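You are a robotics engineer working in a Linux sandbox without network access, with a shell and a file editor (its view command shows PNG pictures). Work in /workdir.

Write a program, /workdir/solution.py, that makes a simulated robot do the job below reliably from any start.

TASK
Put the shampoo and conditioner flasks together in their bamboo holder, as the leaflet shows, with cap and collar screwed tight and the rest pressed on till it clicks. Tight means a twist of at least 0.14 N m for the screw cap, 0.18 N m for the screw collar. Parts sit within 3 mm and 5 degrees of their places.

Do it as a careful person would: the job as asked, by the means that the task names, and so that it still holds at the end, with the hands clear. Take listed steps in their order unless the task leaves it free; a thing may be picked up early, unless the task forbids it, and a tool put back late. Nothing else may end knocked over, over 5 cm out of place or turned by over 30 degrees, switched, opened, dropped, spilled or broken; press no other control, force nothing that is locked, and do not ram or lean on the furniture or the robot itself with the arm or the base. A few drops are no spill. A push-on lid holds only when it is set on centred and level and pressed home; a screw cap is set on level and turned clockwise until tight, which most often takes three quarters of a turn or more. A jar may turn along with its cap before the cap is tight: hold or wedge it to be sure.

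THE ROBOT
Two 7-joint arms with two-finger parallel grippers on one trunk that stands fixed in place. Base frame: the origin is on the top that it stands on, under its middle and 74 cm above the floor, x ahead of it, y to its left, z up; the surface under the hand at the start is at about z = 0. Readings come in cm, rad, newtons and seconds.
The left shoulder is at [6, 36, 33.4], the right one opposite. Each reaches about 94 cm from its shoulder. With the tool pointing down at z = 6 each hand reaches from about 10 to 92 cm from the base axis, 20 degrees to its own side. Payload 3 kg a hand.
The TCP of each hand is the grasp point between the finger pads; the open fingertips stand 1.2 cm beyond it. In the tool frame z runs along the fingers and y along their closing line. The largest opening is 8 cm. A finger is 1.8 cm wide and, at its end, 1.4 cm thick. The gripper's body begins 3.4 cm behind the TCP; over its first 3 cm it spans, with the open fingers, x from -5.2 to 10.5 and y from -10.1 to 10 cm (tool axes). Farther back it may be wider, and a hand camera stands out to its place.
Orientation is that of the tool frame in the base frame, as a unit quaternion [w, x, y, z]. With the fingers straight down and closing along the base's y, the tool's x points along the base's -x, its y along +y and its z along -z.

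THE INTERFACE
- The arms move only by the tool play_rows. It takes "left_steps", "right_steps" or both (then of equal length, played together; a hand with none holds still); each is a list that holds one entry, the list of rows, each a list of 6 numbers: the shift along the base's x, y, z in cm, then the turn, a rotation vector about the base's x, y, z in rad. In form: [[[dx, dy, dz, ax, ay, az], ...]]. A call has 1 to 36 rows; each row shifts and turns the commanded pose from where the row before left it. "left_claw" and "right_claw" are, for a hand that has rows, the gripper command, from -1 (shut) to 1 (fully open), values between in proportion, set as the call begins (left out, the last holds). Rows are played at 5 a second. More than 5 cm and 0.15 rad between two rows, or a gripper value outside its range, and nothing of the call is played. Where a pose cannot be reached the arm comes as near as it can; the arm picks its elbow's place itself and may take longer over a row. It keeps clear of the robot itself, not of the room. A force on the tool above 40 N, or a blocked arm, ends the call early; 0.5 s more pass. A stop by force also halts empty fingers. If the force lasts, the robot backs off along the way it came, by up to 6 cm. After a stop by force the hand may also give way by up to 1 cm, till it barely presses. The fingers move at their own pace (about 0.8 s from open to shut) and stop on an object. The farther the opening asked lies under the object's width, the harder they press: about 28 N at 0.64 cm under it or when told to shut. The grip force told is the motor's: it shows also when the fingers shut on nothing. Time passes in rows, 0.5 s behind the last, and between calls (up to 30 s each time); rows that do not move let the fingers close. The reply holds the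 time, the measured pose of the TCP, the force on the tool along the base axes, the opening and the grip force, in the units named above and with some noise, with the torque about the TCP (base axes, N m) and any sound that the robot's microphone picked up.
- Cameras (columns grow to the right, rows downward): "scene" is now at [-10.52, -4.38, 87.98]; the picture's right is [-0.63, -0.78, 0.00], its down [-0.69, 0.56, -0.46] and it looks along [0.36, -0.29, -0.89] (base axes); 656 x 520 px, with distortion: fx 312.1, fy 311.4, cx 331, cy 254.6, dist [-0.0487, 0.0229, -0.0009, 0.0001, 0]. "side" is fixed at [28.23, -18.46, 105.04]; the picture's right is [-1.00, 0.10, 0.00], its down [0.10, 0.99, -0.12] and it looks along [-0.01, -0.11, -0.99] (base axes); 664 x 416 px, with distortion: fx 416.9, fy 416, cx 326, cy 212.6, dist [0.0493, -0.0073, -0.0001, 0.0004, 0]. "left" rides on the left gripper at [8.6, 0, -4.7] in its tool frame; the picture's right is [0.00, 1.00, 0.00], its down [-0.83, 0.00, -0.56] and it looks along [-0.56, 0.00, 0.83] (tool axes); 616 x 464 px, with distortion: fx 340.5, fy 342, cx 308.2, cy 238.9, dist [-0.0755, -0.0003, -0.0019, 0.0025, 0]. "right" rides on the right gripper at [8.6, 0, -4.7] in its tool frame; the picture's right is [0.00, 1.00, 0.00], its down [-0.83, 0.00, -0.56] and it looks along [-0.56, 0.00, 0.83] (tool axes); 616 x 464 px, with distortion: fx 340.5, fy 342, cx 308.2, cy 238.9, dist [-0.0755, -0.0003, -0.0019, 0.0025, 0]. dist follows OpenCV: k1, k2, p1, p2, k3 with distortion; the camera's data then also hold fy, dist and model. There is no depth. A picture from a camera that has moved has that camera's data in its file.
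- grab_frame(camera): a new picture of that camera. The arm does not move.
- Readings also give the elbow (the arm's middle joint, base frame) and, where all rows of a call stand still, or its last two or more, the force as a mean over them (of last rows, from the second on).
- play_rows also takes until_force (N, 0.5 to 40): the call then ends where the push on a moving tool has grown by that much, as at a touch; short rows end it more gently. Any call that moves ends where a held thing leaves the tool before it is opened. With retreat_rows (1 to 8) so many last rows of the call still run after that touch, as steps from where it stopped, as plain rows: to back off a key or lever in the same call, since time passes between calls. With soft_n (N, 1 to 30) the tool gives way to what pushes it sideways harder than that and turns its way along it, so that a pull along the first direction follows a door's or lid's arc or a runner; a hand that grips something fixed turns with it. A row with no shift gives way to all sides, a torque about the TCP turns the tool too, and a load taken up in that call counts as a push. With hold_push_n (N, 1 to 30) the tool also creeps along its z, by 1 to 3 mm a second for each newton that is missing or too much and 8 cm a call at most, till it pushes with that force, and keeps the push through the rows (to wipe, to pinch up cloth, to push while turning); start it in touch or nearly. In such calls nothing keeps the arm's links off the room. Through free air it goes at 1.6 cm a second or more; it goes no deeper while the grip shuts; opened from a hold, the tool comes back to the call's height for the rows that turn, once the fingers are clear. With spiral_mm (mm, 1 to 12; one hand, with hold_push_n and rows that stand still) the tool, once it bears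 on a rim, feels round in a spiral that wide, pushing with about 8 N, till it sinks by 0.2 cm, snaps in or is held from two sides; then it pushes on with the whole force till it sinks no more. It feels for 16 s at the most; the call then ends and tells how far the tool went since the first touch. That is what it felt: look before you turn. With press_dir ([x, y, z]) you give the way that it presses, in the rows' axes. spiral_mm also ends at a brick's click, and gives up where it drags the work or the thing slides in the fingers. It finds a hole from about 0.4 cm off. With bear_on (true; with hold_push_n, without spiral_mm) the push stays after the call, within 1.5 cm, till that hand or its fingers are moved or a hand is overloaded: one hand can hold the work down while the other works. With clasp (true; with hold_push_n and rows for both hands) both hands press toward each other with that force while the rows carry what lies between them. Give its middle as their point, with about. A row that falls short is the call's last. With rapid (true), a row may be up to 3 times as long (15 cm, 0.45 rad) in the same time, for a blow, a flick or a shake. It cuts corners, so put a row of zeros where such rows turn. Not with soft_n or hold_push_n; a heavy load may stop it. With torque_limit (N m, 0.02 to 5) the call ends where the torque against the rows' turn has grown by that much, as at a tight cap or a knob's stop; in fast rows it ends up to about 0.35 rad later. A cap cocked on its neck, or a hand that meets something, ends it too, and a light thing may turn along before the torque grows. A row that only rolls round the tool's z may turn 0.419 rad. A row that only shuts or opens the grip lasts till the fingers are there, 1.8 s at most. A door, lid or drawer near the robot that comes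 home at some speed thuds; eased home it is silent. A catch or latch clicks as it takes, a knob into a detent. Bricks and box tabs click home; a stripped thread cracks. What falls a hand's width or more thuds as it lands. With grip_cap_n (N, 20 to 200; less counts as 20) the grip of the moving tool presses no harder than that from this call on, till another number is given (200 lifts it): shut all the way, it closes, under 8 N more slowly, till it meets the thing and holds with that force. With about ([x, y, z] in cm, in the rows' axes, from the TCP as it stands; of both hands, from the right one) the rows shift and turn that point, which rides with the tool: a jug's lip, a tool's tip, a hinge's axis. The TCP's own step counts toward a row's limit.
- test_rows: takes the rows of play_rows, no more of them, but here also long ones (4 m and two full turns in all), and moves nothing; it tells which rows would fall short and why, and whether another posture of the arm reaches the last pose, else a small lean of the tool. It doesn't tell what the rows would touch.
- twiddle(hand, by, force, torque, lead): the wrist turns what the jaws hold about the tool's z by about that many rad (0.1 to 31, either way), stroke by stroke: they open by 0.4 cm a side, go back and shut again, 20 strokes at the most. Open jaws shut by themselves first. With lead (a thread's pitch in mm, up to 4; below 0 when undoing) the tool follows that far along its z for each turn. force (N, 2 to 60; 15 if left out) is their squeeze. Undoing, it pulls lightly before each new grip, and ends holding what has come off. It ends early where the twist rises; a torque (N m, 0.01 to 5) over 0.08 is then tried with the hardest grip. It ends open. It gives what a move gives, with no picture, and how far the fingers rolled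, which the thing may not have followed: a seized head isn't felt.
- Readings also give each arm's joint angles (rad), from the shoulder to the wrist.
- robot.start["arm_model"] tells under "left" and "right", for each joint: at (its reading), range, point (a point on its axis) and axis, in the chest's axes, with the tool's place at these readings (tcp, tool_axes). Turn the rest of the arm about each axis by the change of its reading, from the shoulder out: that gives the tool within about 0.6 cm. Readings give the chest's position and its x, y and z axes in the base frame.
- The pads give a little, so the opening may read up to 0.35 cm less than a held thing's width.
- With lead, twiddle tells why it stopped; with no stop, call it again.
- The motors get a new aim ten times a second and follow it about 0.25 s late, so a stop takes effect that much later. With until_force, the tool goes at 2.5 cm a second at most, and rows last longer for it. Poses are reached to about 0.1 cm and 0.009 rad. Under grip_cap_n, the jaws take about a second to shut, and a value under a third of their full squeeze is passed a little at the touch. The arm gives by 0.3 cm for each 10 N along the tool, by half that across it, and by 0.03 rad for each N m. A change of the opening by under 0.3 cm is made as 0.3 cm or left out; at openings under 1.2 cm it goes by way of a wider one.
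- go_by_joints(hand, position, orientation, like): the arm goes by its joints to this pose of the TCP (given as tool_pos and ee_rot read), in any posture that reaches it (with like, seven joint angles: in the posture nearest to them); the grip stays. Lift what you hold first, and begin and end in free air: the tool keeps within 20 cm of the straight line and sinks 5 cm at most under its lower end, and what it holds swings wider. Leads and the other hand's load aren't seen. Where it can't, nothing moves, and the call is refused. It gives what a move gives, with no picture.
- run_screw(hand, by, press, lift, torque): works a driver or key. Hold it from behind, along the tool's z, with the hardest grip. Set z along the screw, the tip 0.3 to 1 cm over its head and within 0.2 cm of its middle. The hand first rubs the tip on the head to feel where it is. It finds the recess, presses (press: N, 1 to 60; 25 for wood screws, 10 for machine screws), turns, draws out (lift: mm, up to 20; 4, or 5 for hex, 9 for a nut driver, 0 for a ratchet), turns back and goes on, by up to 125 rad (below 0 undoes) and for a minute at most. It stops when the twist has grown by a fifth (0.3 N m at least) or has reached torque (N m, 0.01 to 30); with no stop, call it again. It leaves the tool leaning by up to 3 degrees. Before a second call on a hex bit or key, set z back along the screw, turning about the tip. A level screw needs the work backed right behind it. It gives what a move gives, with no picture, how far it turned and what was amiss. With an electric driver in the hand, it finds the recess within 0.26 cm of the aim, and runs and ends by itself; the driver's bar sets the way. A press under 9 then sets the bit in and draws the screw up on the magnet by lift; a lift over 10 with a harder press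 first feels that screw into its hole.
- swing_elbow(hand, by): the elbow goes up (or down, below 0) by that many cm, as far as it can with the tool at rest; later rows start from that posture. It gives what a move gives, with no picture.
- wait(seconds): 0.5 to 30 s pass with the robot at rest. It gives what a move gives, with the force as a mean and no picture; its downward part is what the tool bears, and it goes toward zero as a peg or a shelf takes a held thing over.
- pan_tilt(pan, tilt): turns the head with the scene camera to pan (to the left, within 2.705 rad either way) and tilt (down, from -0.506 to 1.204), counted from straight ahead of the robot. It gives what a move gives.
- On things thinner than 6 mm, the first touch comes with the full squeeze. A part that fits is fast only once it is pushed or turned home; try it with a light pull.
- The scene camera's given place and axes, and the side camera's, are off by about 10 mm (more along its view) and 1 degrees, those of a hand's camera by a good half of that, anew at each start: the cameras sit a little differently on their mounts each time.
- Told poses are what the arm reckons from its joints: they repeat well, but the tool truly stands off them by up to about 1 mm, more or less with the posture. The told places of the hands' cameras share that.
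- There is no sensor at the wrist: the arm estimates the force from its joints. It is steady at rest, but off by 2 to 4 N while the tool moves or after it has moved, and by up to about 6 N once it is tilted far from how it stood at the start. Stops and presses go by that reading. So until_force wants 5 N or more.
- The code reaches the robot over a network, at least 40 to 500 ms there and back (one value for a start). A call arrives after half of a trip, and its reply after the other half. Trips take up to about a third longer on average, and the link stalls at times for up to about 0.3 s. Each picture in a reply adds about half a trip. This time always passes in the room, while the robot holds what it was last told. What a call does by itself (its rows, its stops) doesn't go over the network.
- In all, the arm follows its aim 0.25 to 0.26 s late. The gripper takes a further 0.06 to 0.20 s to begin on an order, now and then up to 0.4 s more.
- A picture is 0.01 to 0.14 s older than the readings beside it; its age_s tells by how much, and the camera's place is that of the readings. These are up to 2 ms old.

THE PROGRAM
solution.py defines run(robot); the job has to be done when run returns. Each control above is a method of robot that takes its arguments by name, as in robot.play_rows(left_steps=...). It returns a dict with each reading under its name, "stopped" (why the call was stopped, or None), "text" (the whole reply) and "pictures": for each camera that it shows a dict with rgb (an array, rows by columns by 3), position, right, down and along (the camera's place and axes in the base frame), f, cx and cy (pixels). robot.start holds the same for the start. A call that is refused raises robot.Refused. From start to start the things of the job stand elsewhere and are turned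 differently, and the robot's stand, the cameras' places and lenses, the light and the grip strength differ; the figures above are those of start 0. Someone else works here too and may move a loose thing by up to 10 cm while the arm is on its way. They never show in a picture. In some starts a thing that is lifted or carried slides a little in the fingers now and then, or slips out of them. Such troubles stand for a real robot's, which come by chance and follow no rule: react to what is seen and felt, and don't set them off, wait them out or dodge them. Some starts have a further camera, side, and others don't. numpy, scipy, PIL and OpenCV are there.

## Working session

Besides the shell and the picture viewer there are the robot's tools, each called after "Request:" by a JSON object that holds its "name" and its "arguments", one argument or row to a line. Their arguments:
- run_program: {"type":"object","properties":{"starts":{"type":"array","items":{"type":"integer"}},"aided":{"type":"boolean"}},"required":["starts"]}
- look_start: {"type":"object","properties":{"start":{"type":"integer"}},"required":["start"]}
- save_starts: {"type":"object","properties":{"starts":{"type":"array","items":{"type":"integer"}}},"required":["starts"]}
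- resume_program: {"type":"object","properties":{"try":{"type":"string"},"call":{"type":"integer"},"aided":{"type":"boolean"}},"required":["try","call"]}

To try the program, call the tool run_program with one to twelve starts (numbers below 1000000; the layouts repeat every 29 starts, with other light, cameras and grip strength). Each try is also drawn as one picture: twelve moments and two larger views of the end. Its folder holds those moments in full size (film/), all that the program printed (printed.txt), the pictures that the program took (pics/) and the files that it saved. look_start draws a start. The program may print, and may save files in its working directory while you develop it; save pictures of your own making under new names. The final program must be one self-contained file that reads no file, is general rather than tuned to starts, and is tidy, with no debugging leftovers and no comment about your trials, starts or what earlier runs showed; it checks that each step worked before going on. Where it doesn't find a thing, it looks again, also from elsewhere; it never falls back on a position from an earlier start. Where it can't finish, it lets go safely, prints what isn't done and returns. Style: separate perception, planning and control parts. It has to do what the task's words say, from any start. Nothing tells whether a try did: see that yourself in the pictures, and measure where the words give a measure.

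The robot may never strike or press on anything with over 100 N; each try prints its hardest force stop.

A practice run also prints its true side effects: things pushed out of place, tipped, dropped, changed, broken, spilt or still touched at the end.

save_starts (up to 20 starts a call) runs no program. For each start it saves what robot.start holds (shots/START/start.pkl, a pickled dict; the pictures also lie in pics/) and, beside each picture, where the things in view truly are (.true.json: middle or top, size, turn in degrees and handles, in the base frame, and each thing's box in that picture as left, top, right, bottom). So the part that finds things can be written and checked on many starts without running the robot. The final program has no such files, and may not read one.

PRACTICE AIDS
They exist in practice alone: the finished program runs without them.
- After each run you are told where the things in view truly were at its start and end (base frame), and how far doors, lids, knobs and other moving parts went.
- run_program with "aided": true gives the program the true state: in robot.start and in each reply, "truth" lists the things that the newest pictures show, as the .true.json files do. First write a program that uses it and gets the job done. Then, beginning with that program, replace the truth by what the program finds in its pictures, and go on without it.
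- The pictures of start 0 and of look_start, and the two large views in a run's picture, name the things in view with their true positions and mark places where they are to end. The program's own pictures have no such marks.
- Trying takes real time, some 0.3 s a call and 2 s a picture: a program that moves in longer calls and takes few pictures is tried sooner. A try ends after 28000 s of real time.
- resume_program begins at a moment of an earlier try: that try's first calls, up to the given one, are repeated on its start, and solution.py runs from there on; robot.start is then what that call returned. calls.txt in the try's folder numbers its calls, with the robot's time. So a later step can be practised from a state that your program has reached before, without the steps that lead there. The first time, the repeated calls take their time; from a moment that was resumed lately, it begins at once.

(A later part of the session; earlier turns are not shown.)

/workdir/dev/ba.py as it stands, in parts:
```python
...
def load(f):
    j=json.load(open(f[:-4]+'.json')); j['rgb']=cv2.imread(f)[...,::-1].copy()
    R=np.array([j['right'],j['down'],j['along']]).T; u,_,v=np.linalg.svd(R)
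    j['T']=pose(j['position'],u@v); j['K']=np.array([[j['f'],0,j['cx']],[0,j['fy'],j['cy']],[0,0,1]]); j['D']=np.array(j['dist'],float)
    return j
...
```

Request:
{"name": "run_program", "arguments": {
  "starts": [11,15,1,22,35,67],
  "aided": true
}}

```text
start 11: the program ran to its end; ended at 856 s after 437 calls; force stops 0; side effects: none; picture: runs/015_start11/film.png
truly, at the start (base frame, cm): flask holder middle [24.8, -40.7, 2.1], turned 48.0 degrees; shampoo flask middle [26.0, -15.9, 7.6], turned 116.0 degrees; conditioner flask middle [48.3, -45.8, 7.6], turned -85.0 degrees; inner vial middle [65.7, -38.0, 2.4], turned 116.0 degrees; neck plug middle [31.9, 0.9, 0.9], turned -17.0 degrees; screw cap middle [36.4, -7.8, 1.2], turned -33.0 degrees; oval compartment middle [16.0, -2.0, 2.1], turned 156.0 degrees; short flask top middle [45.0, -14.0, 1.2], turned -2.0 degrees; nozzle insert middle [30.2, -51.1, 1.0], turned -57.0 degrees; screw collar middle [37.7, -21.5, 0.9], turned -12.0 degrees; tall flask top middle [43.0, -29.0, 2.1], turned 151.0 degrees; leaflet middle [56.1, 0.8, 13.3], turned -39.0 degrees
truly, at the end (base frame, cm): flask holder middle [28.3, -34.6, 2.1], turned 48.0 degrees; shampoo flask middle [24.5, -38.2, 8.9], turned 48.0 degrees; conditioner flask middle [31.4, -30.5, 8.9], turned 47.0 degrees; inner vial middle [31.5, -30.5, 15.1], turned 166.0 degrees; neck plug middle [24.5, -38.2, 16.4], turned -176.0 degrees; screw cap middle [24.5, -38.2, 16.4], turned 15.0 degrees; oval compartment middle [24.5, -38.2, 16.8], turned 48.0 degrees; short flask top middle [24.5, -38.2, 19.3], turned 48.0 degrees; nozzle insert middle [31.5, -30.5, 17.9], turned 141.0 degrees; screw collar middle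 [31.4, -30.5, 16.0], turned -34.0 degrees; tall flask top middle [31.4, -30.5, 17.3], turned -133.0 degrees
 0.13 -0.05] 3 3
  #335 play_rows right {'until_force': 6.0} t=694.7 p=[16.38, 2.37, 4.4] F=[-0.1, 0.0, -0.3] o=6.75 stopped in row 7 TOUCH 
#338 t=697.3 carry_out oval compartment left cost 3.7 lean 20 at [16.   2.1  2.8] spot None
  #347 play_rows left {'until_force': 14.0} t=714.2 p=[15.99, 2.06, 2.83] F=[1.4, 0.4, 2.4] o=5.52  
#351 t=718.1 fit oval compartment
   in hand oval compartment [0.04 0.06 0.08] 0 0
  #363 play_rows left {'until_force': 7.0} t=741.2 p=[24.56, -38.21, 17.03] F=[-0.2, 1.4, 2.6] o=4.23 stopped in row 16 TOUCH 
  #364 play_rows left {'hold_push_n': 30.0} t=742.8 p=[24.6, -38.29, 16.88] F=[-1.6, 5.1, 29.7] o=4.23  ['heard: snap']
#366 t=746.0 confirm oval compartment
   on seat oval compartment [0. 0. 0.] 0 48.0 [14.1, 19.5]
#367 t=746.0 carry_out tall flask top left cost 6.3 lean 15 at [28.1 -5.7  2.7] spot [24. -2.  0.]
  #373 play_rows left {'until_force': 14.0} t=762.8 p=[28.16, -5.62, 2.75] F=[0.7, 1.1, 1.8] o=8.01  
#378 t=767.5 put_down 
   in hand tall flask top [ 0.14 -0.01 -0.04] 6 6
  #386 play_rows left {'until_force': 6.0} t=779.9 p=[24.49, -2.37, 3.77] F=[1.1, 1.5, 2.2] o=6.72 stopped in row 7 TOUCH 
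#389 t=782.1 carry_out tall flask top left cost 0.6 lean 0 at [24.2 -1.9  4.2] spot None
  #394 play_rows left {'until_force': 14.0} t=789.8 p=[24.27, -1.9, 4.14] F=[-0.3, -0.4, 1.5] o=5.71  
#398 t=793.5 fit tall flask top
   in hand tall flask top [-0.09 -0.01 -0.03] 0 0
  #406 play_rows left {'until_force': 7.0} t=810.7 p=[31.49, -30.49, 18.42] F=[-0.1, 0.1, 3.1] o=4.23 stopped in row 20 TOUCH 
  #407 play_rows left {'hold_push_n': 30.0} t=812.3 p=[31.55, -30.65, 18.25] F=[-2.2, 6.9, 29.1] o=4.23  ['heard: snap']
#409 t=815.0 confirm tall flask top
   on seat tall flask top [0. 0. 0.] 0 -133.0 [14.1, 20.5]
#410 t=815.0 carry_out short flask top left cost 1.1 lean 0 at [ 45.  -14.    1.7] spot None
  #416 play_rows left {'until_force': 14.0} t=823.7 p=[45.0, -14.03, 1.7] F=[-0.1, -0.3, 1.8] o=5.74  
#420 t=827.4 fit short flask top
   in hand short flask top [-0.04 -0.03  0.05] 1 0
  #432 play_rows left {'until_force': 7.0} t=847.9 p=[24.55, -38.27, 19.98] F=[-1.3, 0.3, 2.4] o=4.17 stopped in row 10 TOUCH 
  #433 play_rows left {'hold_push_n': 30.0} t=849.5 p=[24.63, -38.41, 19.78] F=[-1.0, 4.0, 29.7] o=4.17  ['heard: snap']
#435 t=852.8 confirm short flask top
   on seat short flask top [ 0.    0.   -0.05] 0 48.0 [18.1, 20.5]
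#436 t=852.8 withdraw 
Both flasks are put together in their holder.
cpu 60 robot time 856.2

start 15: the program ran to its end; ended at 691 s after 374 calls; force stops 0; side effects: none; picture: runs/015_start15/film.png
truly, at the start (base frame, cm): flask holder middle [24.5, -14.5, 2.1], turned -46.0 degrees; shampoo flask middle [25.5, 1.0, 7.6], turned 150.0 degrees; conditioner flask middle [45.3, -33.0, 7.6], turned -70.0 degrees; inner vial middle [35.5, -6.8, 2.4], turned -56.0 degrees; neck plug middle [20.3, 8.4, 0.9], turned 130.0 degrees; screw cap middle [19.1, 14.2, 1.2], turned 178.0 degrees; oval compartment middle [11.0, -23.6, 2.1], turned -39.0 degrees; short flask top middle [20.7, -25.8, 1.2], turned 52.0 degrees; nozzle insert middle [62.3, -31.2, 1.0], turned -116.0 degrees; screw collar middle [18.4, -39.2, 0.9], turned -50.0 degrees; tall flask top middle [42.6, -16.0, 2.1], turned 147.0 degrees; leaflet middle [53.0, 4.6, 13.3], turned -39.0 degrees
truly, at the end (base frame, cm): flask holder middle [24.5, -14.5, 2.1], turned -46.0 degrees; shampoo flask middle [21.2, -10.4, 8.9], turned 136.0 degrees; conditioner flask middle [28.4, -18.0, 8.9], turned 134.0 degrees; inner vial middle [28.4, -18.0, 15.1], turned -61.0 degrees; neck plug middle [21.2, -10.4, 16.4], turned -29.0 degrees; screw cap middle [21.2, -10.4, 16.4], turned 31.0 degrees; oval compartment middle [21.2, -10.4, 16.9], turned -44.0 degrees; short flask top middle [54.0, -22.1, 1.2], turned 90.0 degrees; nozzle insert middle [28.4, -18.0, 17.9], turned 88.0 degrees; screw collar middle [28.4, -18.0, 16.0], turned -61.0 degrees; tall flask top middle [42.8, -16.1, 2.1], turned 148.0 degrees
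_push_n': 30.0} t=449.0 p=[28.4, -18.41, 19.02] F=[-3.5, 3.6, 29.1] o=1.16  ['heard: snap']
#263 t=452.1 confirm nozzle insert
   on seat nozzle insert [-0.1  -0.1  -0.05] 0 90.0 [16.9, 18.9]
#264 t=452.1 carry_out screw collar left cost 5.7 lean 27 at [ 19.  -39.1   1.7] spot [34. -6.  0.]
  #270 play_rows left {'until_force': 14.0} t=462.6 p=[18.95, -39.15, 1.67] F=[0.2, -0.3, 1.4] o=5.15  
#274 t=466.5 put_down 
   in hand screw collar [ 0.01 -0.1  -0.07] 2 0
  #285 play_rows left {'until_force': 6.0} t=486.6 p=[34.56, -6.11, 1.72] F=[0.9, -0.9, 3.1] o=3.58 stopped in row 7 TOUCH 
#288 t=488.7 carry_out screw collar left cost 0.2 lean 0 at [34.  -5.3  1.6] spot None
  #294 play_rows left {'until_force': 14.0} t=497.6 p=[33.99, -5.44, 1.5] F=[-1.1, 0.6, 0.0] o=5.17  
#299 t=502.2 fit screw collar
   in hand screw collar [0.02 0.05 0.11] 0 0
  #309 play_rows left {'until_force': 7.0} t=517.4 p=[28.3, -18.02, 17.44] F=[-1.1, -1.4, 1.7] o=3.58 stopped in row 16 TOUCH 
  #314 twiddle left {'by': 15} t=582.3 p=[28.3, -17.99, 16.98] F=[-1.1, -0.6, 0.0] o=5.53 the twist at the wrist rose to the torque asked for ['fingers rolled: 12.654', 'strokes: 7']
#315 t=583.7 confirm screw collar
   on seat screw collar [ 0.   0.  -0.1] 0 -61.0 [15.2, 16.9]
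#316 t=583.7 carry_out oval compartment left cost 20.0 lean 12 at [ 11.5 -22.4   2.7] spot [18.7  5.4  2.1]
  #323 play_rows left {'until_force': 14.0} t=601.3 p=[11.49, -22.44, 2.77] F=[-0.6, -1.7, 0.9] o=8.0  
#327 t=605.1 put_down 
   in hand oval compartment [-0.48 -0.28  0.13] 90 90
  #341 play_rows left {'until_force': 6.0} t=632.7 p=[18.64, 6.36, 2.72] F=[-0.5, -0.4, 1.4] o=6.96 stopped in row 6 TOUCH 
#344 t=634.9 carry_out oval compartment right cost 12.0 lean 25 at [17.9  8.2  2.1] spot None
  #354 play_rows right {'until_force': 14.0} t=659.0 p=[17.89, 8.21, 2.16] F=[0.1, 2.9, 1.3] o=8.0  
#358 t=663.0 fit oval compartment
   in hand oval compartment [ 0.07 -0.   -0.  ] 0 0
  #369 play_rows right {'until_force': 7.0} t=682.8 p=[21.18, -10.5, 17.45] F=[-1.6, -2.3, 1.5] o=6.78 stopped in row 15 TOUCH 
  #370 play_rows right {'hold_push_n': 30.0} t=684.4 p=[21.26, -10.45, 17.35] F=[-3.2, -1.9, 28.0] o=6.77  
#372 t=687.5 confirm oval compartment
   on seat oval compartment [0.  0.1 0.1] 0 -44.0 [14.2, 19.6]
#373 t=687.5 press_again oval compartment
Stopped: the oval compartment is out of reach on its seat.
#373 t=687.5 withdraw 
Not done: oval compartment, tall flask top, short flask top
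cpu 36 robot time 691.4

start 1: the program ran to its end; ended at 688 s after 366 calls; force stops 0; side effects: none; picture: runs/015_start1/film.png
truly, at the start (base frame, cm): flask holder middle [29.1, -26.7, 2.1], turned 73.0 degrees; shampoo flask middle [29.7, 0.3, 7.6], turned -26.0 degrees; conditioner flask middle [54.9, -39.1, 7.6], turned -2.0 degrees; inner vial middle [7.2, -24.3, 2.4], turned -66.0 degrees; neck plug middle [6.6, -11.3, 0.9], turned 78.0 degrees; screw cap middle [10.5, -5.9, 1.2], turned 172.0 degrees; oval compartment middle [15.6, 3.7, 2.1], turned -50.0 degrees; short flask top middle [23.8, -9.9, 1.2], turned 8.0 degrees; nozzle insert middle [47.6, -22.5, 1.0], turned 125.0 degrees; screw collar middle [41.1, -14.7, 0.9], turned -101.0 degrees; tall flask top middle [46.8, -31.6, 2.1], turned -129.0 degrees; leaflet middle [62.0, -10.1, 13.3], turned -40.0 degrees
truly, at the end (base frame, cm): flask holder middle [29.1, -26.7, 2.1], turned 73.0 degrees; shampoo flask middle [27.1, -31.5, 8.9], turned -105.0 degrees; conditioner flask middle [30.2, -21.5, 8.9], turned 73.0 degrees; inner vial middle [30.2, -21.5, 15.1], turned 148.0 degrees; neck plug middle [27.1, -31.5, 16.4], turned -134.0 degrees; screw cap middle [27.1, -31.5, 16.4], turned -104.0 degrees; oval compartment middle [27.1, -31.5, 16.8], turned -104.0 degrees; short flask top middle [27.1, -31.5, 19.3], turned -105.0 degrees; nozzle insert middle [30.2, -21.5, 17.9], turned 92.0 degrees; screw collar middle [30.2, -21.5, 16.0], turned -37.0 degrees; tall flask top middle [30.2, -21.5, 17.3], turned -107.0 degrees
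.8  3.8  2.1] spot None
  #274 play_rows right {'until_force': 14.0} t=528.5 p=[29.87, 3.79, 2.15] F=[-0.5, -1.6, 2.0] o=7.95  
#278 t=532.2 fit oval compartment
   in hand oval compartment [0.01 0.04 0.05] 0 0
  #293 play_rows right {'until_force': 7.0} t=558.2 p=[27.21, -31.55, 17.41] F=[2.9, -1.7, 6.1] o=6.74 stopped in row 15 TOUCH 
  #294 play_rows right {'hold_push_n': 30.0} t=559.7 p=[27.19, -31.51, 17.34] F=[2.9, -2.5, 29.1] o=6.74  
   in hand oval compartment [0.05 0.01 0.01] 0 0
  #301 play_rows right {'until_force': 7.0} t=569.0 p=[27.21, -31.49, 17.45] F=[1.8, -2.7, 6.2] o=6.74 stopped in row 15 TOUCH 
  #302 play_rows right {'hold_push_n': 10, 'spiral_mm': 4} t=580.9 p=[27.14, -31.62, 16.85] F=[3.3, -3.9, 6.2] o=6.7 stopped in row 5 (right hand): it sank and bears again, or is held from two sides; the commanded pose is now the measured one ['the right tool went since the first touch: [-0.07, -0.14, -0.6]']
  #303 play_rows right {'hold_push_n': 30.0} t=582.4 p=[27.11, -31.6, 16.59] F=[3.8, -3.6, 27.6] o=6.7  ['heard: snap']
#305 t=585.4 confirm oval compartment
   on seat oval compartment [0. 0. 0.] 0 -104.0 [14.1, 19.5]
#306 t=585.4 carry_out tall flask top right cost 11.9 lean 2 at [ 46.  -31.    2.1] spot None
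  #312 play_rows right {'until_force': 14.0} t=599.1 p=[46.0, -30.94, 2.11] F=[0.7, -0.5, 2.0] o=8.0  
#316 t=602.7 fit tall flask top
   in hand tall flask top [-0.01  0.04 -0.02] 1 0
  #331 play_rows right {'until_force': 7.0} t=628.7 p=[30.14, -21.58, 18.43] F=[2.5, -2.2, 1.8] o=6.74 stopped in row 20 TOUCH ['heard: snap']
  #332 play_rows right {'hold_push_n': 30.0} t=630.3 p=[30.15, -21.6, 18.3] F=[2.6, -4.9, 27.0] o=6.72  
#334 t=633.5 confirm tall flask top
   on seat tall flask top [0.  0.1 0. ] 0 -107.0 [14.1, 20.5]
#335 t=633.5 carry_out short flask top left cost 2.4 lean 0 at [23.8 -9.9  1.7] spot None
  #343 play_rows left {'until_force': 14.0} t=650.2 p=[23.8, -9.88, 1.7] F=[-2.8, -1.2, 1.6] o=5.79  
#347 t=653.7 fit short flask top
   in hand short flask top [ 0.01  0.04 -0.03] 1 0
  #361 play_rows left {'until_force': 7.0} t=681.1 p=[27.13, -31.6, 19.96] F=[-0.3, 0.4, 3.0] o=4.18 stopped in row 10 TOUCH 
  #362 play_rows left {'hold_push_n': 30.0} t=682.7 p=[27.28, -31.77, 19.77] F=[-1.2, 2.6, 29.9] o=4.18  ['heard: snap']
#364 t=685.7 confirm short flask top
   on seat short flask top [ 0.    0.   -0.05] 0 -105.0 [18.1, 20.5]
#365 t=685.7 withdraw 
Both flasks are put together in their holder.
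cpu 27 robot time 688.4

start 22: the program ran to its end; ended at 702 s after 368 calls; force stops 0; side effects: none; picture: runs/015_start22/film.png
truly, at the start (base frame, cm): flask holder middle [37.8, 20.5, 2.1], turned 55.0 degrees; shampoo flask middle [56.1, 26.1, 7.6], turned 158.0 degrees; conditioner flask middle [26.6, 38.8, 7.6], turned 109.0 degrees; inner vial middle [43.7, 12.0, 2.4], turned -66.0 degrees; neck plug middle [41.8, 47.5, 0.9], turned -80.0 degrees; screw cap middle [48.9, 35.4, 1.2], turned -148.0 degrees; oval compartment middle [32.9, 53.5, 2.1], turned 21.0 degrees; short flask top middle [54.8, 43.6, 1.2], turned -1.0 degrees; nozzle insert middle [4.2, 16.8, 1.0], turned 31.0 degrees; screw collar middle [8.6, 11.3, 0.9], turned -142.0 degrees; tall flask top middle [22.1, 10.5, 2.1], turned 10.0 degrees; leaflet middle [62.5, 6.0, 13.3], turned -130.0 degrees
truly, at the end (base frame, cm): 
.9] F=[-0.2, -2.9, -0.5] o=4.4  
#230 t=394.2 fit screw cap
   in hand screw cap [-0.08 -0.03 -0.1 ] 0 0
  #241 play_rows left {'until_force': 7.0} t=413.1 p=[34.53, 16.59, 17.71] F=[-0.1, -2.3, 0.3] o=2.9 stopped in row 10 TOUCH 
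  #246 twiddle left {'by': 15} t=476.7 p=[34.51, 16.47, 17.21] F=[0.3, -0.7, -1.0] o=4.55 the twist at the wrist rose to the torque asked for ['fingers rolled: 12.13', 'strokes: 7']
#247 t=477.9 confirm screw cap
   on seat screw cap [-0.1  0.  -0. ] 0 -95.0 [15.2, 17.5]
#248 t=477.9 carry_out nozzle insert right cost 3.6 lean 0 at [ 4.2 16.8  2.1] spot None
  #256 play_rows right {'until_force': 14.0} t=493.9 p=[4.25, 16.82, 2.15] F=[-0.1, -0.6, 1.7] o=4.0  
#260 t=497.4 fit nozzle insert
   in hand nozzle insert [-0.11 -0.    0.09] 0 0
  #275 play_rows right {'until_force': 7.0} t=525.4 p=[40.52, 24.92, 19.55] F=[-0.2, -0.8, 1.5] o=1.15 stopped in row 8 TOUCH 
  #276 play_rows right {'hold_push_n': 30.0} t=527.0 p=[40.6, 25.09, 19.02] F=[-3.2, -4.4, 28.1] o=1.15  ['heard: snap']
#278 t=530.5 confirm nozzle insert
   on seat nozzle insert [ 0.    0.1  -0.05] 0 -80.0 [16.9, 18.9]
#279 t=530.5 carry_out screw collar right cost 1.1 lean 0 at [ 8.6 11.3  1.6] spot None
  #286 play_rows right {'until_force': 14.0} t=543.4 p=[8.52, 11.31, 1.47] F=[0.4, -0.9, 1.4] o=5.15  
#290 t=547.3 fit screw collar
  #293 play_rows right {} t=554.9 p=[8.96, 12.22, 40.76] F=[0.1, 0.7, -0.8] o=0.0 stopped in row 8 (right hand): the held thing left the tool; the commanded pose is now the measured one ['heard: thud']
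screw collar: the screw collar slipped out of the fingers
#293 t=554.9 look_at 
#296 t=559.1 look_at 
#298 t=563.2 look_at 
#301 t=567.4 look_at 
#303 t=572.0 look_at 
#303 t=572.0 look_at 
#308 t=585.0 look_at 
#310 t=590.0 look_at 
#314 t=596.6 look_at 
#316 t=602.0 look_at 
#318 t=605.7 look_at 
#318 t=605.7 look_at 
#325 t=619.7 look_at 
  #327 go_by_joints REFUSED it found no way there; nothing moved
#332 t=634.7 look_at 
#337 t=647.4 look_at 
#339 t=649.9 look_at 
#339 t=649.9 look_at 
#344 t=655.0 look_at 
#347 t=663.3 look_at 
#349 t=666.1 look_at 
#349 t=666.1 look_at 
#351 t=668.5 look_at 
#355 t=676.4 look_at 
#359 t=682.0 look_at 
#364 t=694.6 look_at 
#364 t=694.6 look_at 
#364 t=694.6 look_at 
#364 t=694.6 look_at 
#364 t=694.6 look_at 
#364 t=694.6 look_at 
Stopped: the screw collar is nowhere to be seen.
#367 t=701.2 withdraw 
Not done: screw collar, oval compartment, tall flask top, short flask top
cpu 34 robot time 702.0

start 35: the program ran to its end; ended at 748 s after 378 calls; force stops 0; side effects: none; picture: runs/015_start35/film.png
truly, at the start (base frame, cm): flask holder middle [44.5, -27.2, 2.1], turned -113.0 degrees; shampoo flask middle [29.3, 2.6, 7.6], turned -5.0 degrees; conditioner flask middle [64.1, -41.9, 7.6], turned -169.0 degrees; inner vial middle [28.2, -42.3, 2.4], turned -53.0 degrees; neck plug middle [24.9, -7.0, 0.9], turned -25.0 degrees; screw cap middle [12.6, -9.3, 1.2], turned -32.0 degrees; oval compartment middle [7.6, -18.8, 2.1], turned 13.0 degrees; short flask top middle [19.7, -13.9, 1.2], turned 79.0 degrees; nozzle insert middle [57.7, -33.3, 1.0], turned -106.0 degrees; screw collar middle [20.4, -30.6, 0.9], turned 67.0 degrees; tall flask top middle [24.5, -50.4, 2.1], turned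 -140.0 degrees; leaflet middle [53.6, 4.0, 13.3], turned -46.0 degrees
truly, at the end (base frame, cm): flask holder middle [44.5, -27.2, 2.1], turned -113.0 degrees; shampoo flask middle [46.9, -22.6, 8.9], turned -115.0 degrees; conditioner flask middle [42.9, -32.1, 8.9], turned -111.0 degrees; inner vial middle [42.9, -32.2, 15.1], turned -35.0 degrees; neck plug middle [46.9, -22.6, 16.4], turned -25.0 degrees; screw cap middle [46.9, -22.6, 16.4], turned 111.0 degrees; oval compartment middle [46.9, -22.6, 16.8], turned 64.0 degrees; short flask top middle [46.9, -22.6, 19.3], turned -115.0 degrees; nozzle insert middle [42.9, -32.2, 17.9], turned 7.0 degrees; screw collar middle [42.9, -32.1, 16.0], turned 124.0 degrees; tall flask top middle [42.9, -32.1, 17.3], turned -110.0 degrees
557.5 p=[34.1, -10.15, 2.13] F=[-3.3, -3.9, 0.0] o=7.96  
#272 t=561.4 fit oval compartment
   in hand oval compartment [ 0.01 -0.02 -0.08] 0 0
  #284 play_rows left {'until_force': 7.0} t=582.8 p=[46.97, -22.58, 17.38] F=[0.7, -2.5, 1.0] o=6.8 stopped in row 15 TOUCH 
  #285 play_rows left {'hold_push_n': 30.0} t=584.5 p=[47.0, -22.64, 16.8] F=[-0.6, -0.8, 28.0] o=6.8  ['heard: snap']
#287 t=587.3 confirm oval compartment
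   on seat oval compartment [0. 0. 0.] 0 63.0 [14.1, 19.5]
#288 t=587.3 carry_out tall flask top right cost 15.7 lean 42 at [ 24.9 -50.9   2.7] spot [24.   5.2  2.1]
  #296 play_rows right {'until_force': 14.0} t=609.3 p=[24.9, -50.82, 2.66] F=[0.9, -1.1, 1.7] o=8.0  
#300 t=613.2 put_down 
   in hand tall flask top [ 0.03  0.04 -0.03] 90 90
  #315 play_rows right {'until_force': 6.0} t=642.3 p=[24.03, 2.63, 2.67] F=[-0.5, 0.6, 2.1] o=6.76 stopped in row 6 TOUCH 
#318 t=644.7 carry_out tall flask top right cost 11.7 lean 2 at [23.9  1.   2.1] spot None
  #323 play_rows right {'until_force': 14.0} t=656.7 p=[23.86, 1.01, 2.18] F=[-1.0, -0.7, 0.8] o=7.96  
#327 t=660.8 fit tall flask top
   in hand tall flask top [-0.02 -0.04  0.07] 0 0
  #338 play_rows right {'until_force': 7.0} t=683.5 p=[42.98, -32.1, 18.37] F=[-0.7, 0.5, 2.6] o=6.7 stopped in row 20 TOUCH ['heard: snap']
  #339 play_rows right {'hold_push_n': 30.0} t=685.2 p=[43.02, -32.17, 18.16] F=[-1.3, -1.5, 26.6] o=6.7  
#341 t=688.4 confirm tall flask top
   on seat tall flask top [0. 0. 0.] 0 -110.0 [14.1, 20.5]
#342 t=688.4 carry_out short flask top left cost 1.5 lean 0 at [ 19.7 -13.9   1.7] spot None
  #350 play_rows left {'until_force': 14.0} t=705.6 p=[19.71, -13.85, 1.67] F=[-1.7, -1.3, 0.7] o=5.68  
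short flask top: things have moved about the short flask top
#352 t=707.1 carry_out short flask top left cost 2.0 lean 35 at [17.2 -4.7  1.7] spot None
  #357 play_rows left {'until_force': 14.0} t=713.7 p=[17.13, -4.7, 1.73] F=[-2.6, -3.2, -1.5] o=5.68  
#361 t=717.8 fit short flask top
   in hand short flask top [-0.11  0.03  0.06] 0 0
  #373 play_rows left {'until_force': 7.0} t=738.5 p=[46.88, -22.63, 20.05] F=[-2.2, 0.8, 3.5] o=4.18 stopped in row 10 TOUCH 
  #374 play_rows left {'hold_push_n': 30.0} t=740.2 p=[47.03, -22.75, 19.89] F=[-5.8, 2.1, 29.1] o=4.18  ['heard: snap']
#376 t=743.5 confirm short flask top
   on seat short flask top [ 0.    0.   -0.05] 0 -115.0 [18.1, 20.5]
#377 t=743.5 withdraw 
Both flasks are put together in their holder.
cpu 35 robot time 747.7

start 67: the program ran to its end; ended at 239 s after 151 calls; force stops 0; side effects: none; picture: runs/015_start67/film.png
truly, at the start (base frame, cm): flask holder middle [37.1, -24.4, 2.1], turned 138.0 degrees; shampoo flask middle [33.6, 0.8, 7.6], turned -12.0 degrees; conditioner flask middle [32.3, -45.8, 7.6], turned -103.0 degrees; inner vial middle [57.5, -26.8, 2.4], turned 154.0 degrees; neck plug middle [33.3, -35.1, 0.9], turned -26.0 degrees; screw cap middle [7.5, -2.5, 1.2], turned 45.0 degrees; oval compartment middle [11.9, -19.3, 2.1], turned -50.0 degrees; short flask top middle [40.7, -13.9, 1.2], turned 127.0 degrees; nozzle insert middle [42.8, -38.3, 1.0], turned -24.0 degrees; screw collar middle [60.5, -37.6, 0.9], turned 17.0 degrees; tall flask top middle [23.7, -38.6, 2.1], turned 107.0 degrees; leaflet middle [52.3, 5.3, 13.3], turned -43.0 degrees
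truly, at the end (base frame, cm): flask holder middle [37.1, -24.4, 2.1], turned 138.0 degrees; shampoo flask middle [40.7, -28.2, 8.9], turned -42.0 degrees; conditioner flask middle [33.0, -21.2, 8.9], turned -42.0 degrees; inner vial middle [33.0, -21.3, 15.2], turned 64.0 degrees; neck plug middle [40.7, -28.2, 16.5], turned -178.0 degrees; screw cap middle [7.5, -2.5, 1.2], turned 45.0 degrees; oval compartment middle [11.9, -19.3, 2.1], turned -50.0 degrees; short flask top middle [40.7, -13.9, 1.2], turned 127.0 degrees; nozzle insert middle [42.8, -38.3, 1.0], turned -24.0 degrees; screw collar middle [60.5, -37.6, 0.9], turned 17.0 degrees; tall flask top middle [23.7, -38.6, 2.1], turned 107.0 degrees
t=102.2 p=[33.02, -21.34, 13.49] F=[2.3, 1.9, 0.1] o=4.2 stopped in row 14 TOUCH 
#63 t=104.3 confirm conditioner flask
   on seat conditioner flask [0.07 0.05 0.05] 0 -42.0 [1.3, 16.4]
#64 t=104.3 carry_out neck plug left cost 1.5 lean 0 at [ 33.3 -35.1   2.2] spot None
  #71 play_rows left {'until_force': 14.0} t=116.1 p=[33.28, -35.1, 2.13] F=[0.9, -1.3, 0.6] o=3.8  
#75 t=119.3 fit neck plug
   in hand neck plug [-0.1   0.02  0.03] 1 0
  #93 play_rows left {'until_force': 7.0} t=158.2 p=[40.69, -28.11, 17.75] F=[0.9, -0.5, 1.7] o=2.22 stopped in row 9 TOUCH 
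  #94 play_rows left {'hold_push_n': 30.0} t=159.7 p=[40.72, -28.34, 17.65] F=[-2.0, 4.9, 29.6] o=2.22  ['heard: snap']
  #95 play_rows left {} t=161.8 p=[40.75, -28.29, 17.78] F=[2.1, 0.0, 0.5] o=3.82  ['heard: pop']
#96 t=163.1 confirm neck plug
   on seat neck plug [0.1 0.  0.1] 0 -178.0 [15.6, 17.3]
#97 t=163.1 carry_out inner vial left cost 2.5 lean 15 at [ 57.5 -26.4   2.9] spot [28. -2.  0.]
  #103 play_rows left {'until_force': 14.0} t=173.3 p=[57.5, -26.46, 2.92] F=[1.8, 1.5, 1.3] o=4.52  
#107 t=176.6 put_down 
   in hand inner vial [-0.02  0.05 -0.04] 0 0
  #116 play_rows left {'until_force': 6.0} t=191.8 p=[28.46, -1.96, 2.86] F=[2.2, 0.5, 0.4] o=2.58 stopped in row 7 TOUCH 
#119 t=193.9 carry_out inner vial left cost 0.3 lean 0 at [28.  -2.   5.2] spot None
  #124 play_rows left {'until_force': 14.0} t=201.0 p=[28.0, -2.02, 5.1] F=[0.5, -0.5, 0.0] o=4.6  
#128 t=204.7 fit inner vial
   in hand inner vial [ 0.11  0.02 -0.06] 0 0
  #136 play_rows left {'until_force': 7.0} t=218.2 p=[32.93, -21.35, 19.71] F=[0.7, -0.9, 2.7] o=2.41 stopped in row 13 TOUCH 
  #137 play_rows left {'hold_push_n': 30.0} t=219.8 p=[32.93, -21.37, 17.88] F=[-1.0, 2.7, 17.4] o=2.41  
#139 t=222.4 confirm inner vial
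   on seat inner vial [ 0.  0. -0.] 0 63.0 [12.8, 17.5]
#140 t=222.4 press_again inner vial
  #145 play_rows left {'until_force': 7.0} t=228.6 p=[32.95, -21.25, 18.8] F=[0.2, -0.8, 1.6] o=0.0 stopped in row 7 TOUCH 
  #146 play_rows left {'hold_push_n': 30.0} t=230.1 p=[33.01, -21.42, 18.77] F=[-2.0, 2.6, 29.9] o=0.0  
  #147 play_rows left {'until_force': 5} t=231.8 p=[33.02, -21.45, 18.82] F=[0.4, -0.5, 3.5] o=0.0 stopped in row 6 TOUCH 
   on seat inner vial [ 0.  -0.1 -0. ] 0 64.0 [12.8, 17.5]
Stopped: there is no way to bring the screw cap to its seat.
#150 t=234.7 withdraw 
Not done: screw cap, nozzle insert, screw collar, oval compartment, tall flask top, short flask top
cpu 18 robot time 239.4
```

View /workdir/runs/015_start22/film.png

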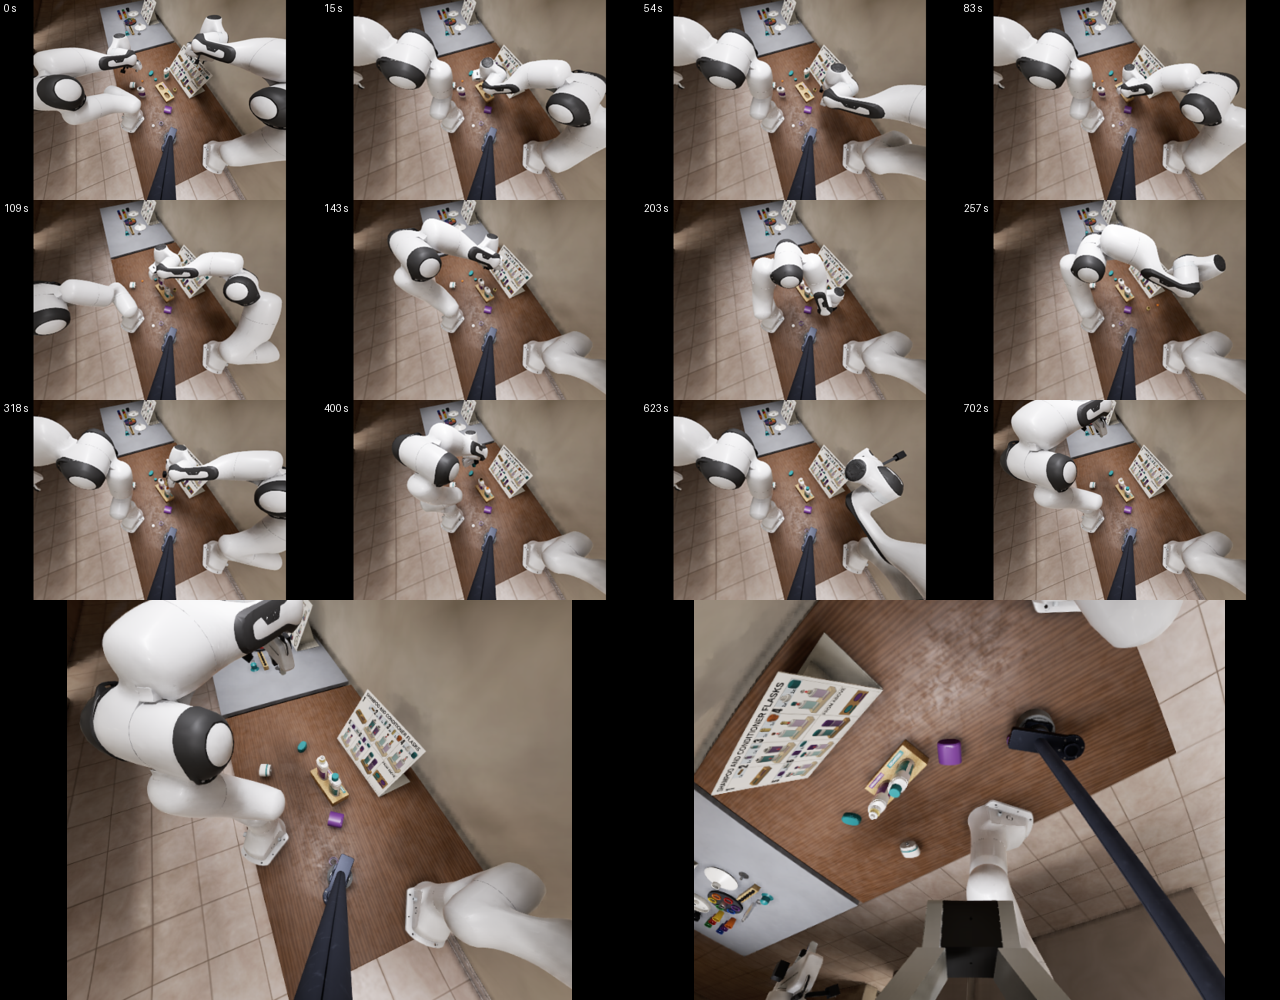

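```bash
cd /workdir; ls -la runs/015_start22 | tail -8; grep -h "heard" runs/015*/printed.txt | grep -v "snap" | cut -c1-230; grep -h "MOVED\|^[a-z].*: " runs/015*/printed.txt | cut -c1-200; python3 - <<'EOF'
import json,glob,numpy as np
for d in sorted(glob.glob('runs/015*')):
    V=json.load(open(d+'/views.json'))
    t=[(v['call'],v['held'],v['truth'][v['held']]) for v in V if v['held'] and v['held'] in v['truth']]
    print(d,len(V),len(glob.glob(d+'/pics/*.png')))
print(V[3].keys(),V[3]['truth'].get('screw cap'))
EOF
```

```text
-rw-r--r--  1 agent agent  414817 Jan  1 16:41 calls.json
-rw-r--r--  1 agent agent    8291 Jan  1  1970 calls.txt
drwxr-xr-x  2 agent agent    4096 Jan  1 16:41 film
-rw-r--r--  1 agent agent 1415549 Jan  1  1970 film.png
drwxr-xr-x  2 agent agent    4096 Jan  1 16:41 pics
-rw-r--r--  1 agent agent    7815 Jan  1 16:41 printed.txt
-rw-r--r--  1 agent agent   84655 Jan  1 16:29 solution.py
-rw-r--r--  1 agent agent  254337 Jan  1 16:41 views.json
  #88 play_rows left {} t=135.2 p=[29.52, -7.2, 14.98] F=[-2.6, 0.0, -0.9] o=0.0 stopped in row 8 (left hand): the held thing left the tool; the commanded pose is now the measured one ['heard: thud']
  #98 play_rows left {} t=166.4 p=[43.67, 37.21, 15.76] F=[0.3, -0.5, 0.1] o=0.0 stopped in row 10 (left hand): the held thing left the tool; the commanded pose is now the measured one ['heard: thud']
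  #293 play_rows right {} t=554.9 p=[8.96, 12.22, 40.76] F=[0.1, 0.7, -0.8] o=0.0 stopped in row 8 (right hand): the held thing left the tool; the commanded pose is now the measured one ['heard: thud']
  #95 play_rows left {} t=161.8 p=[40.75, -28.29, 17.78] F=[2.1, 0.0, 0.5] o=3.82  ['heard: pop']
conditioner flask: the conditioner flask slipped out of the fingers
neck plug: the neck plug slipped out of the fingers
neck plug: the neck plug slipped out of the fingers
nozzle insert: the nozzle insert slipped out of the fingers
shampoo flask: the shampoo flask slipped out of the fingers
neck plug: the neck plug slipped out of the fingers
screw collar: the screw collar slipped out of the fingers
short flask top: things have moved about the short flask top
runs/015_start1 66 70
runs/015_start11 78 82
runs/015_start15 70 74
runs/015_start22 72 76
runs/015_start35 70 74
runs/015_start67 28 32
dict_keys(['camera', 'picture', 'joints', 'opening', 'tool', 'truth', 'poses', 'bases', 'held', 'asked', 'call']) {'name': 'screw cap', 'centre': [7.5, -2.5, 1.2], 'size': [3.0, 3.0, 2.3], 'yaw': 45.0, 'tilt': 0, 'foot_top_z': [0.0, 2.3]}
```

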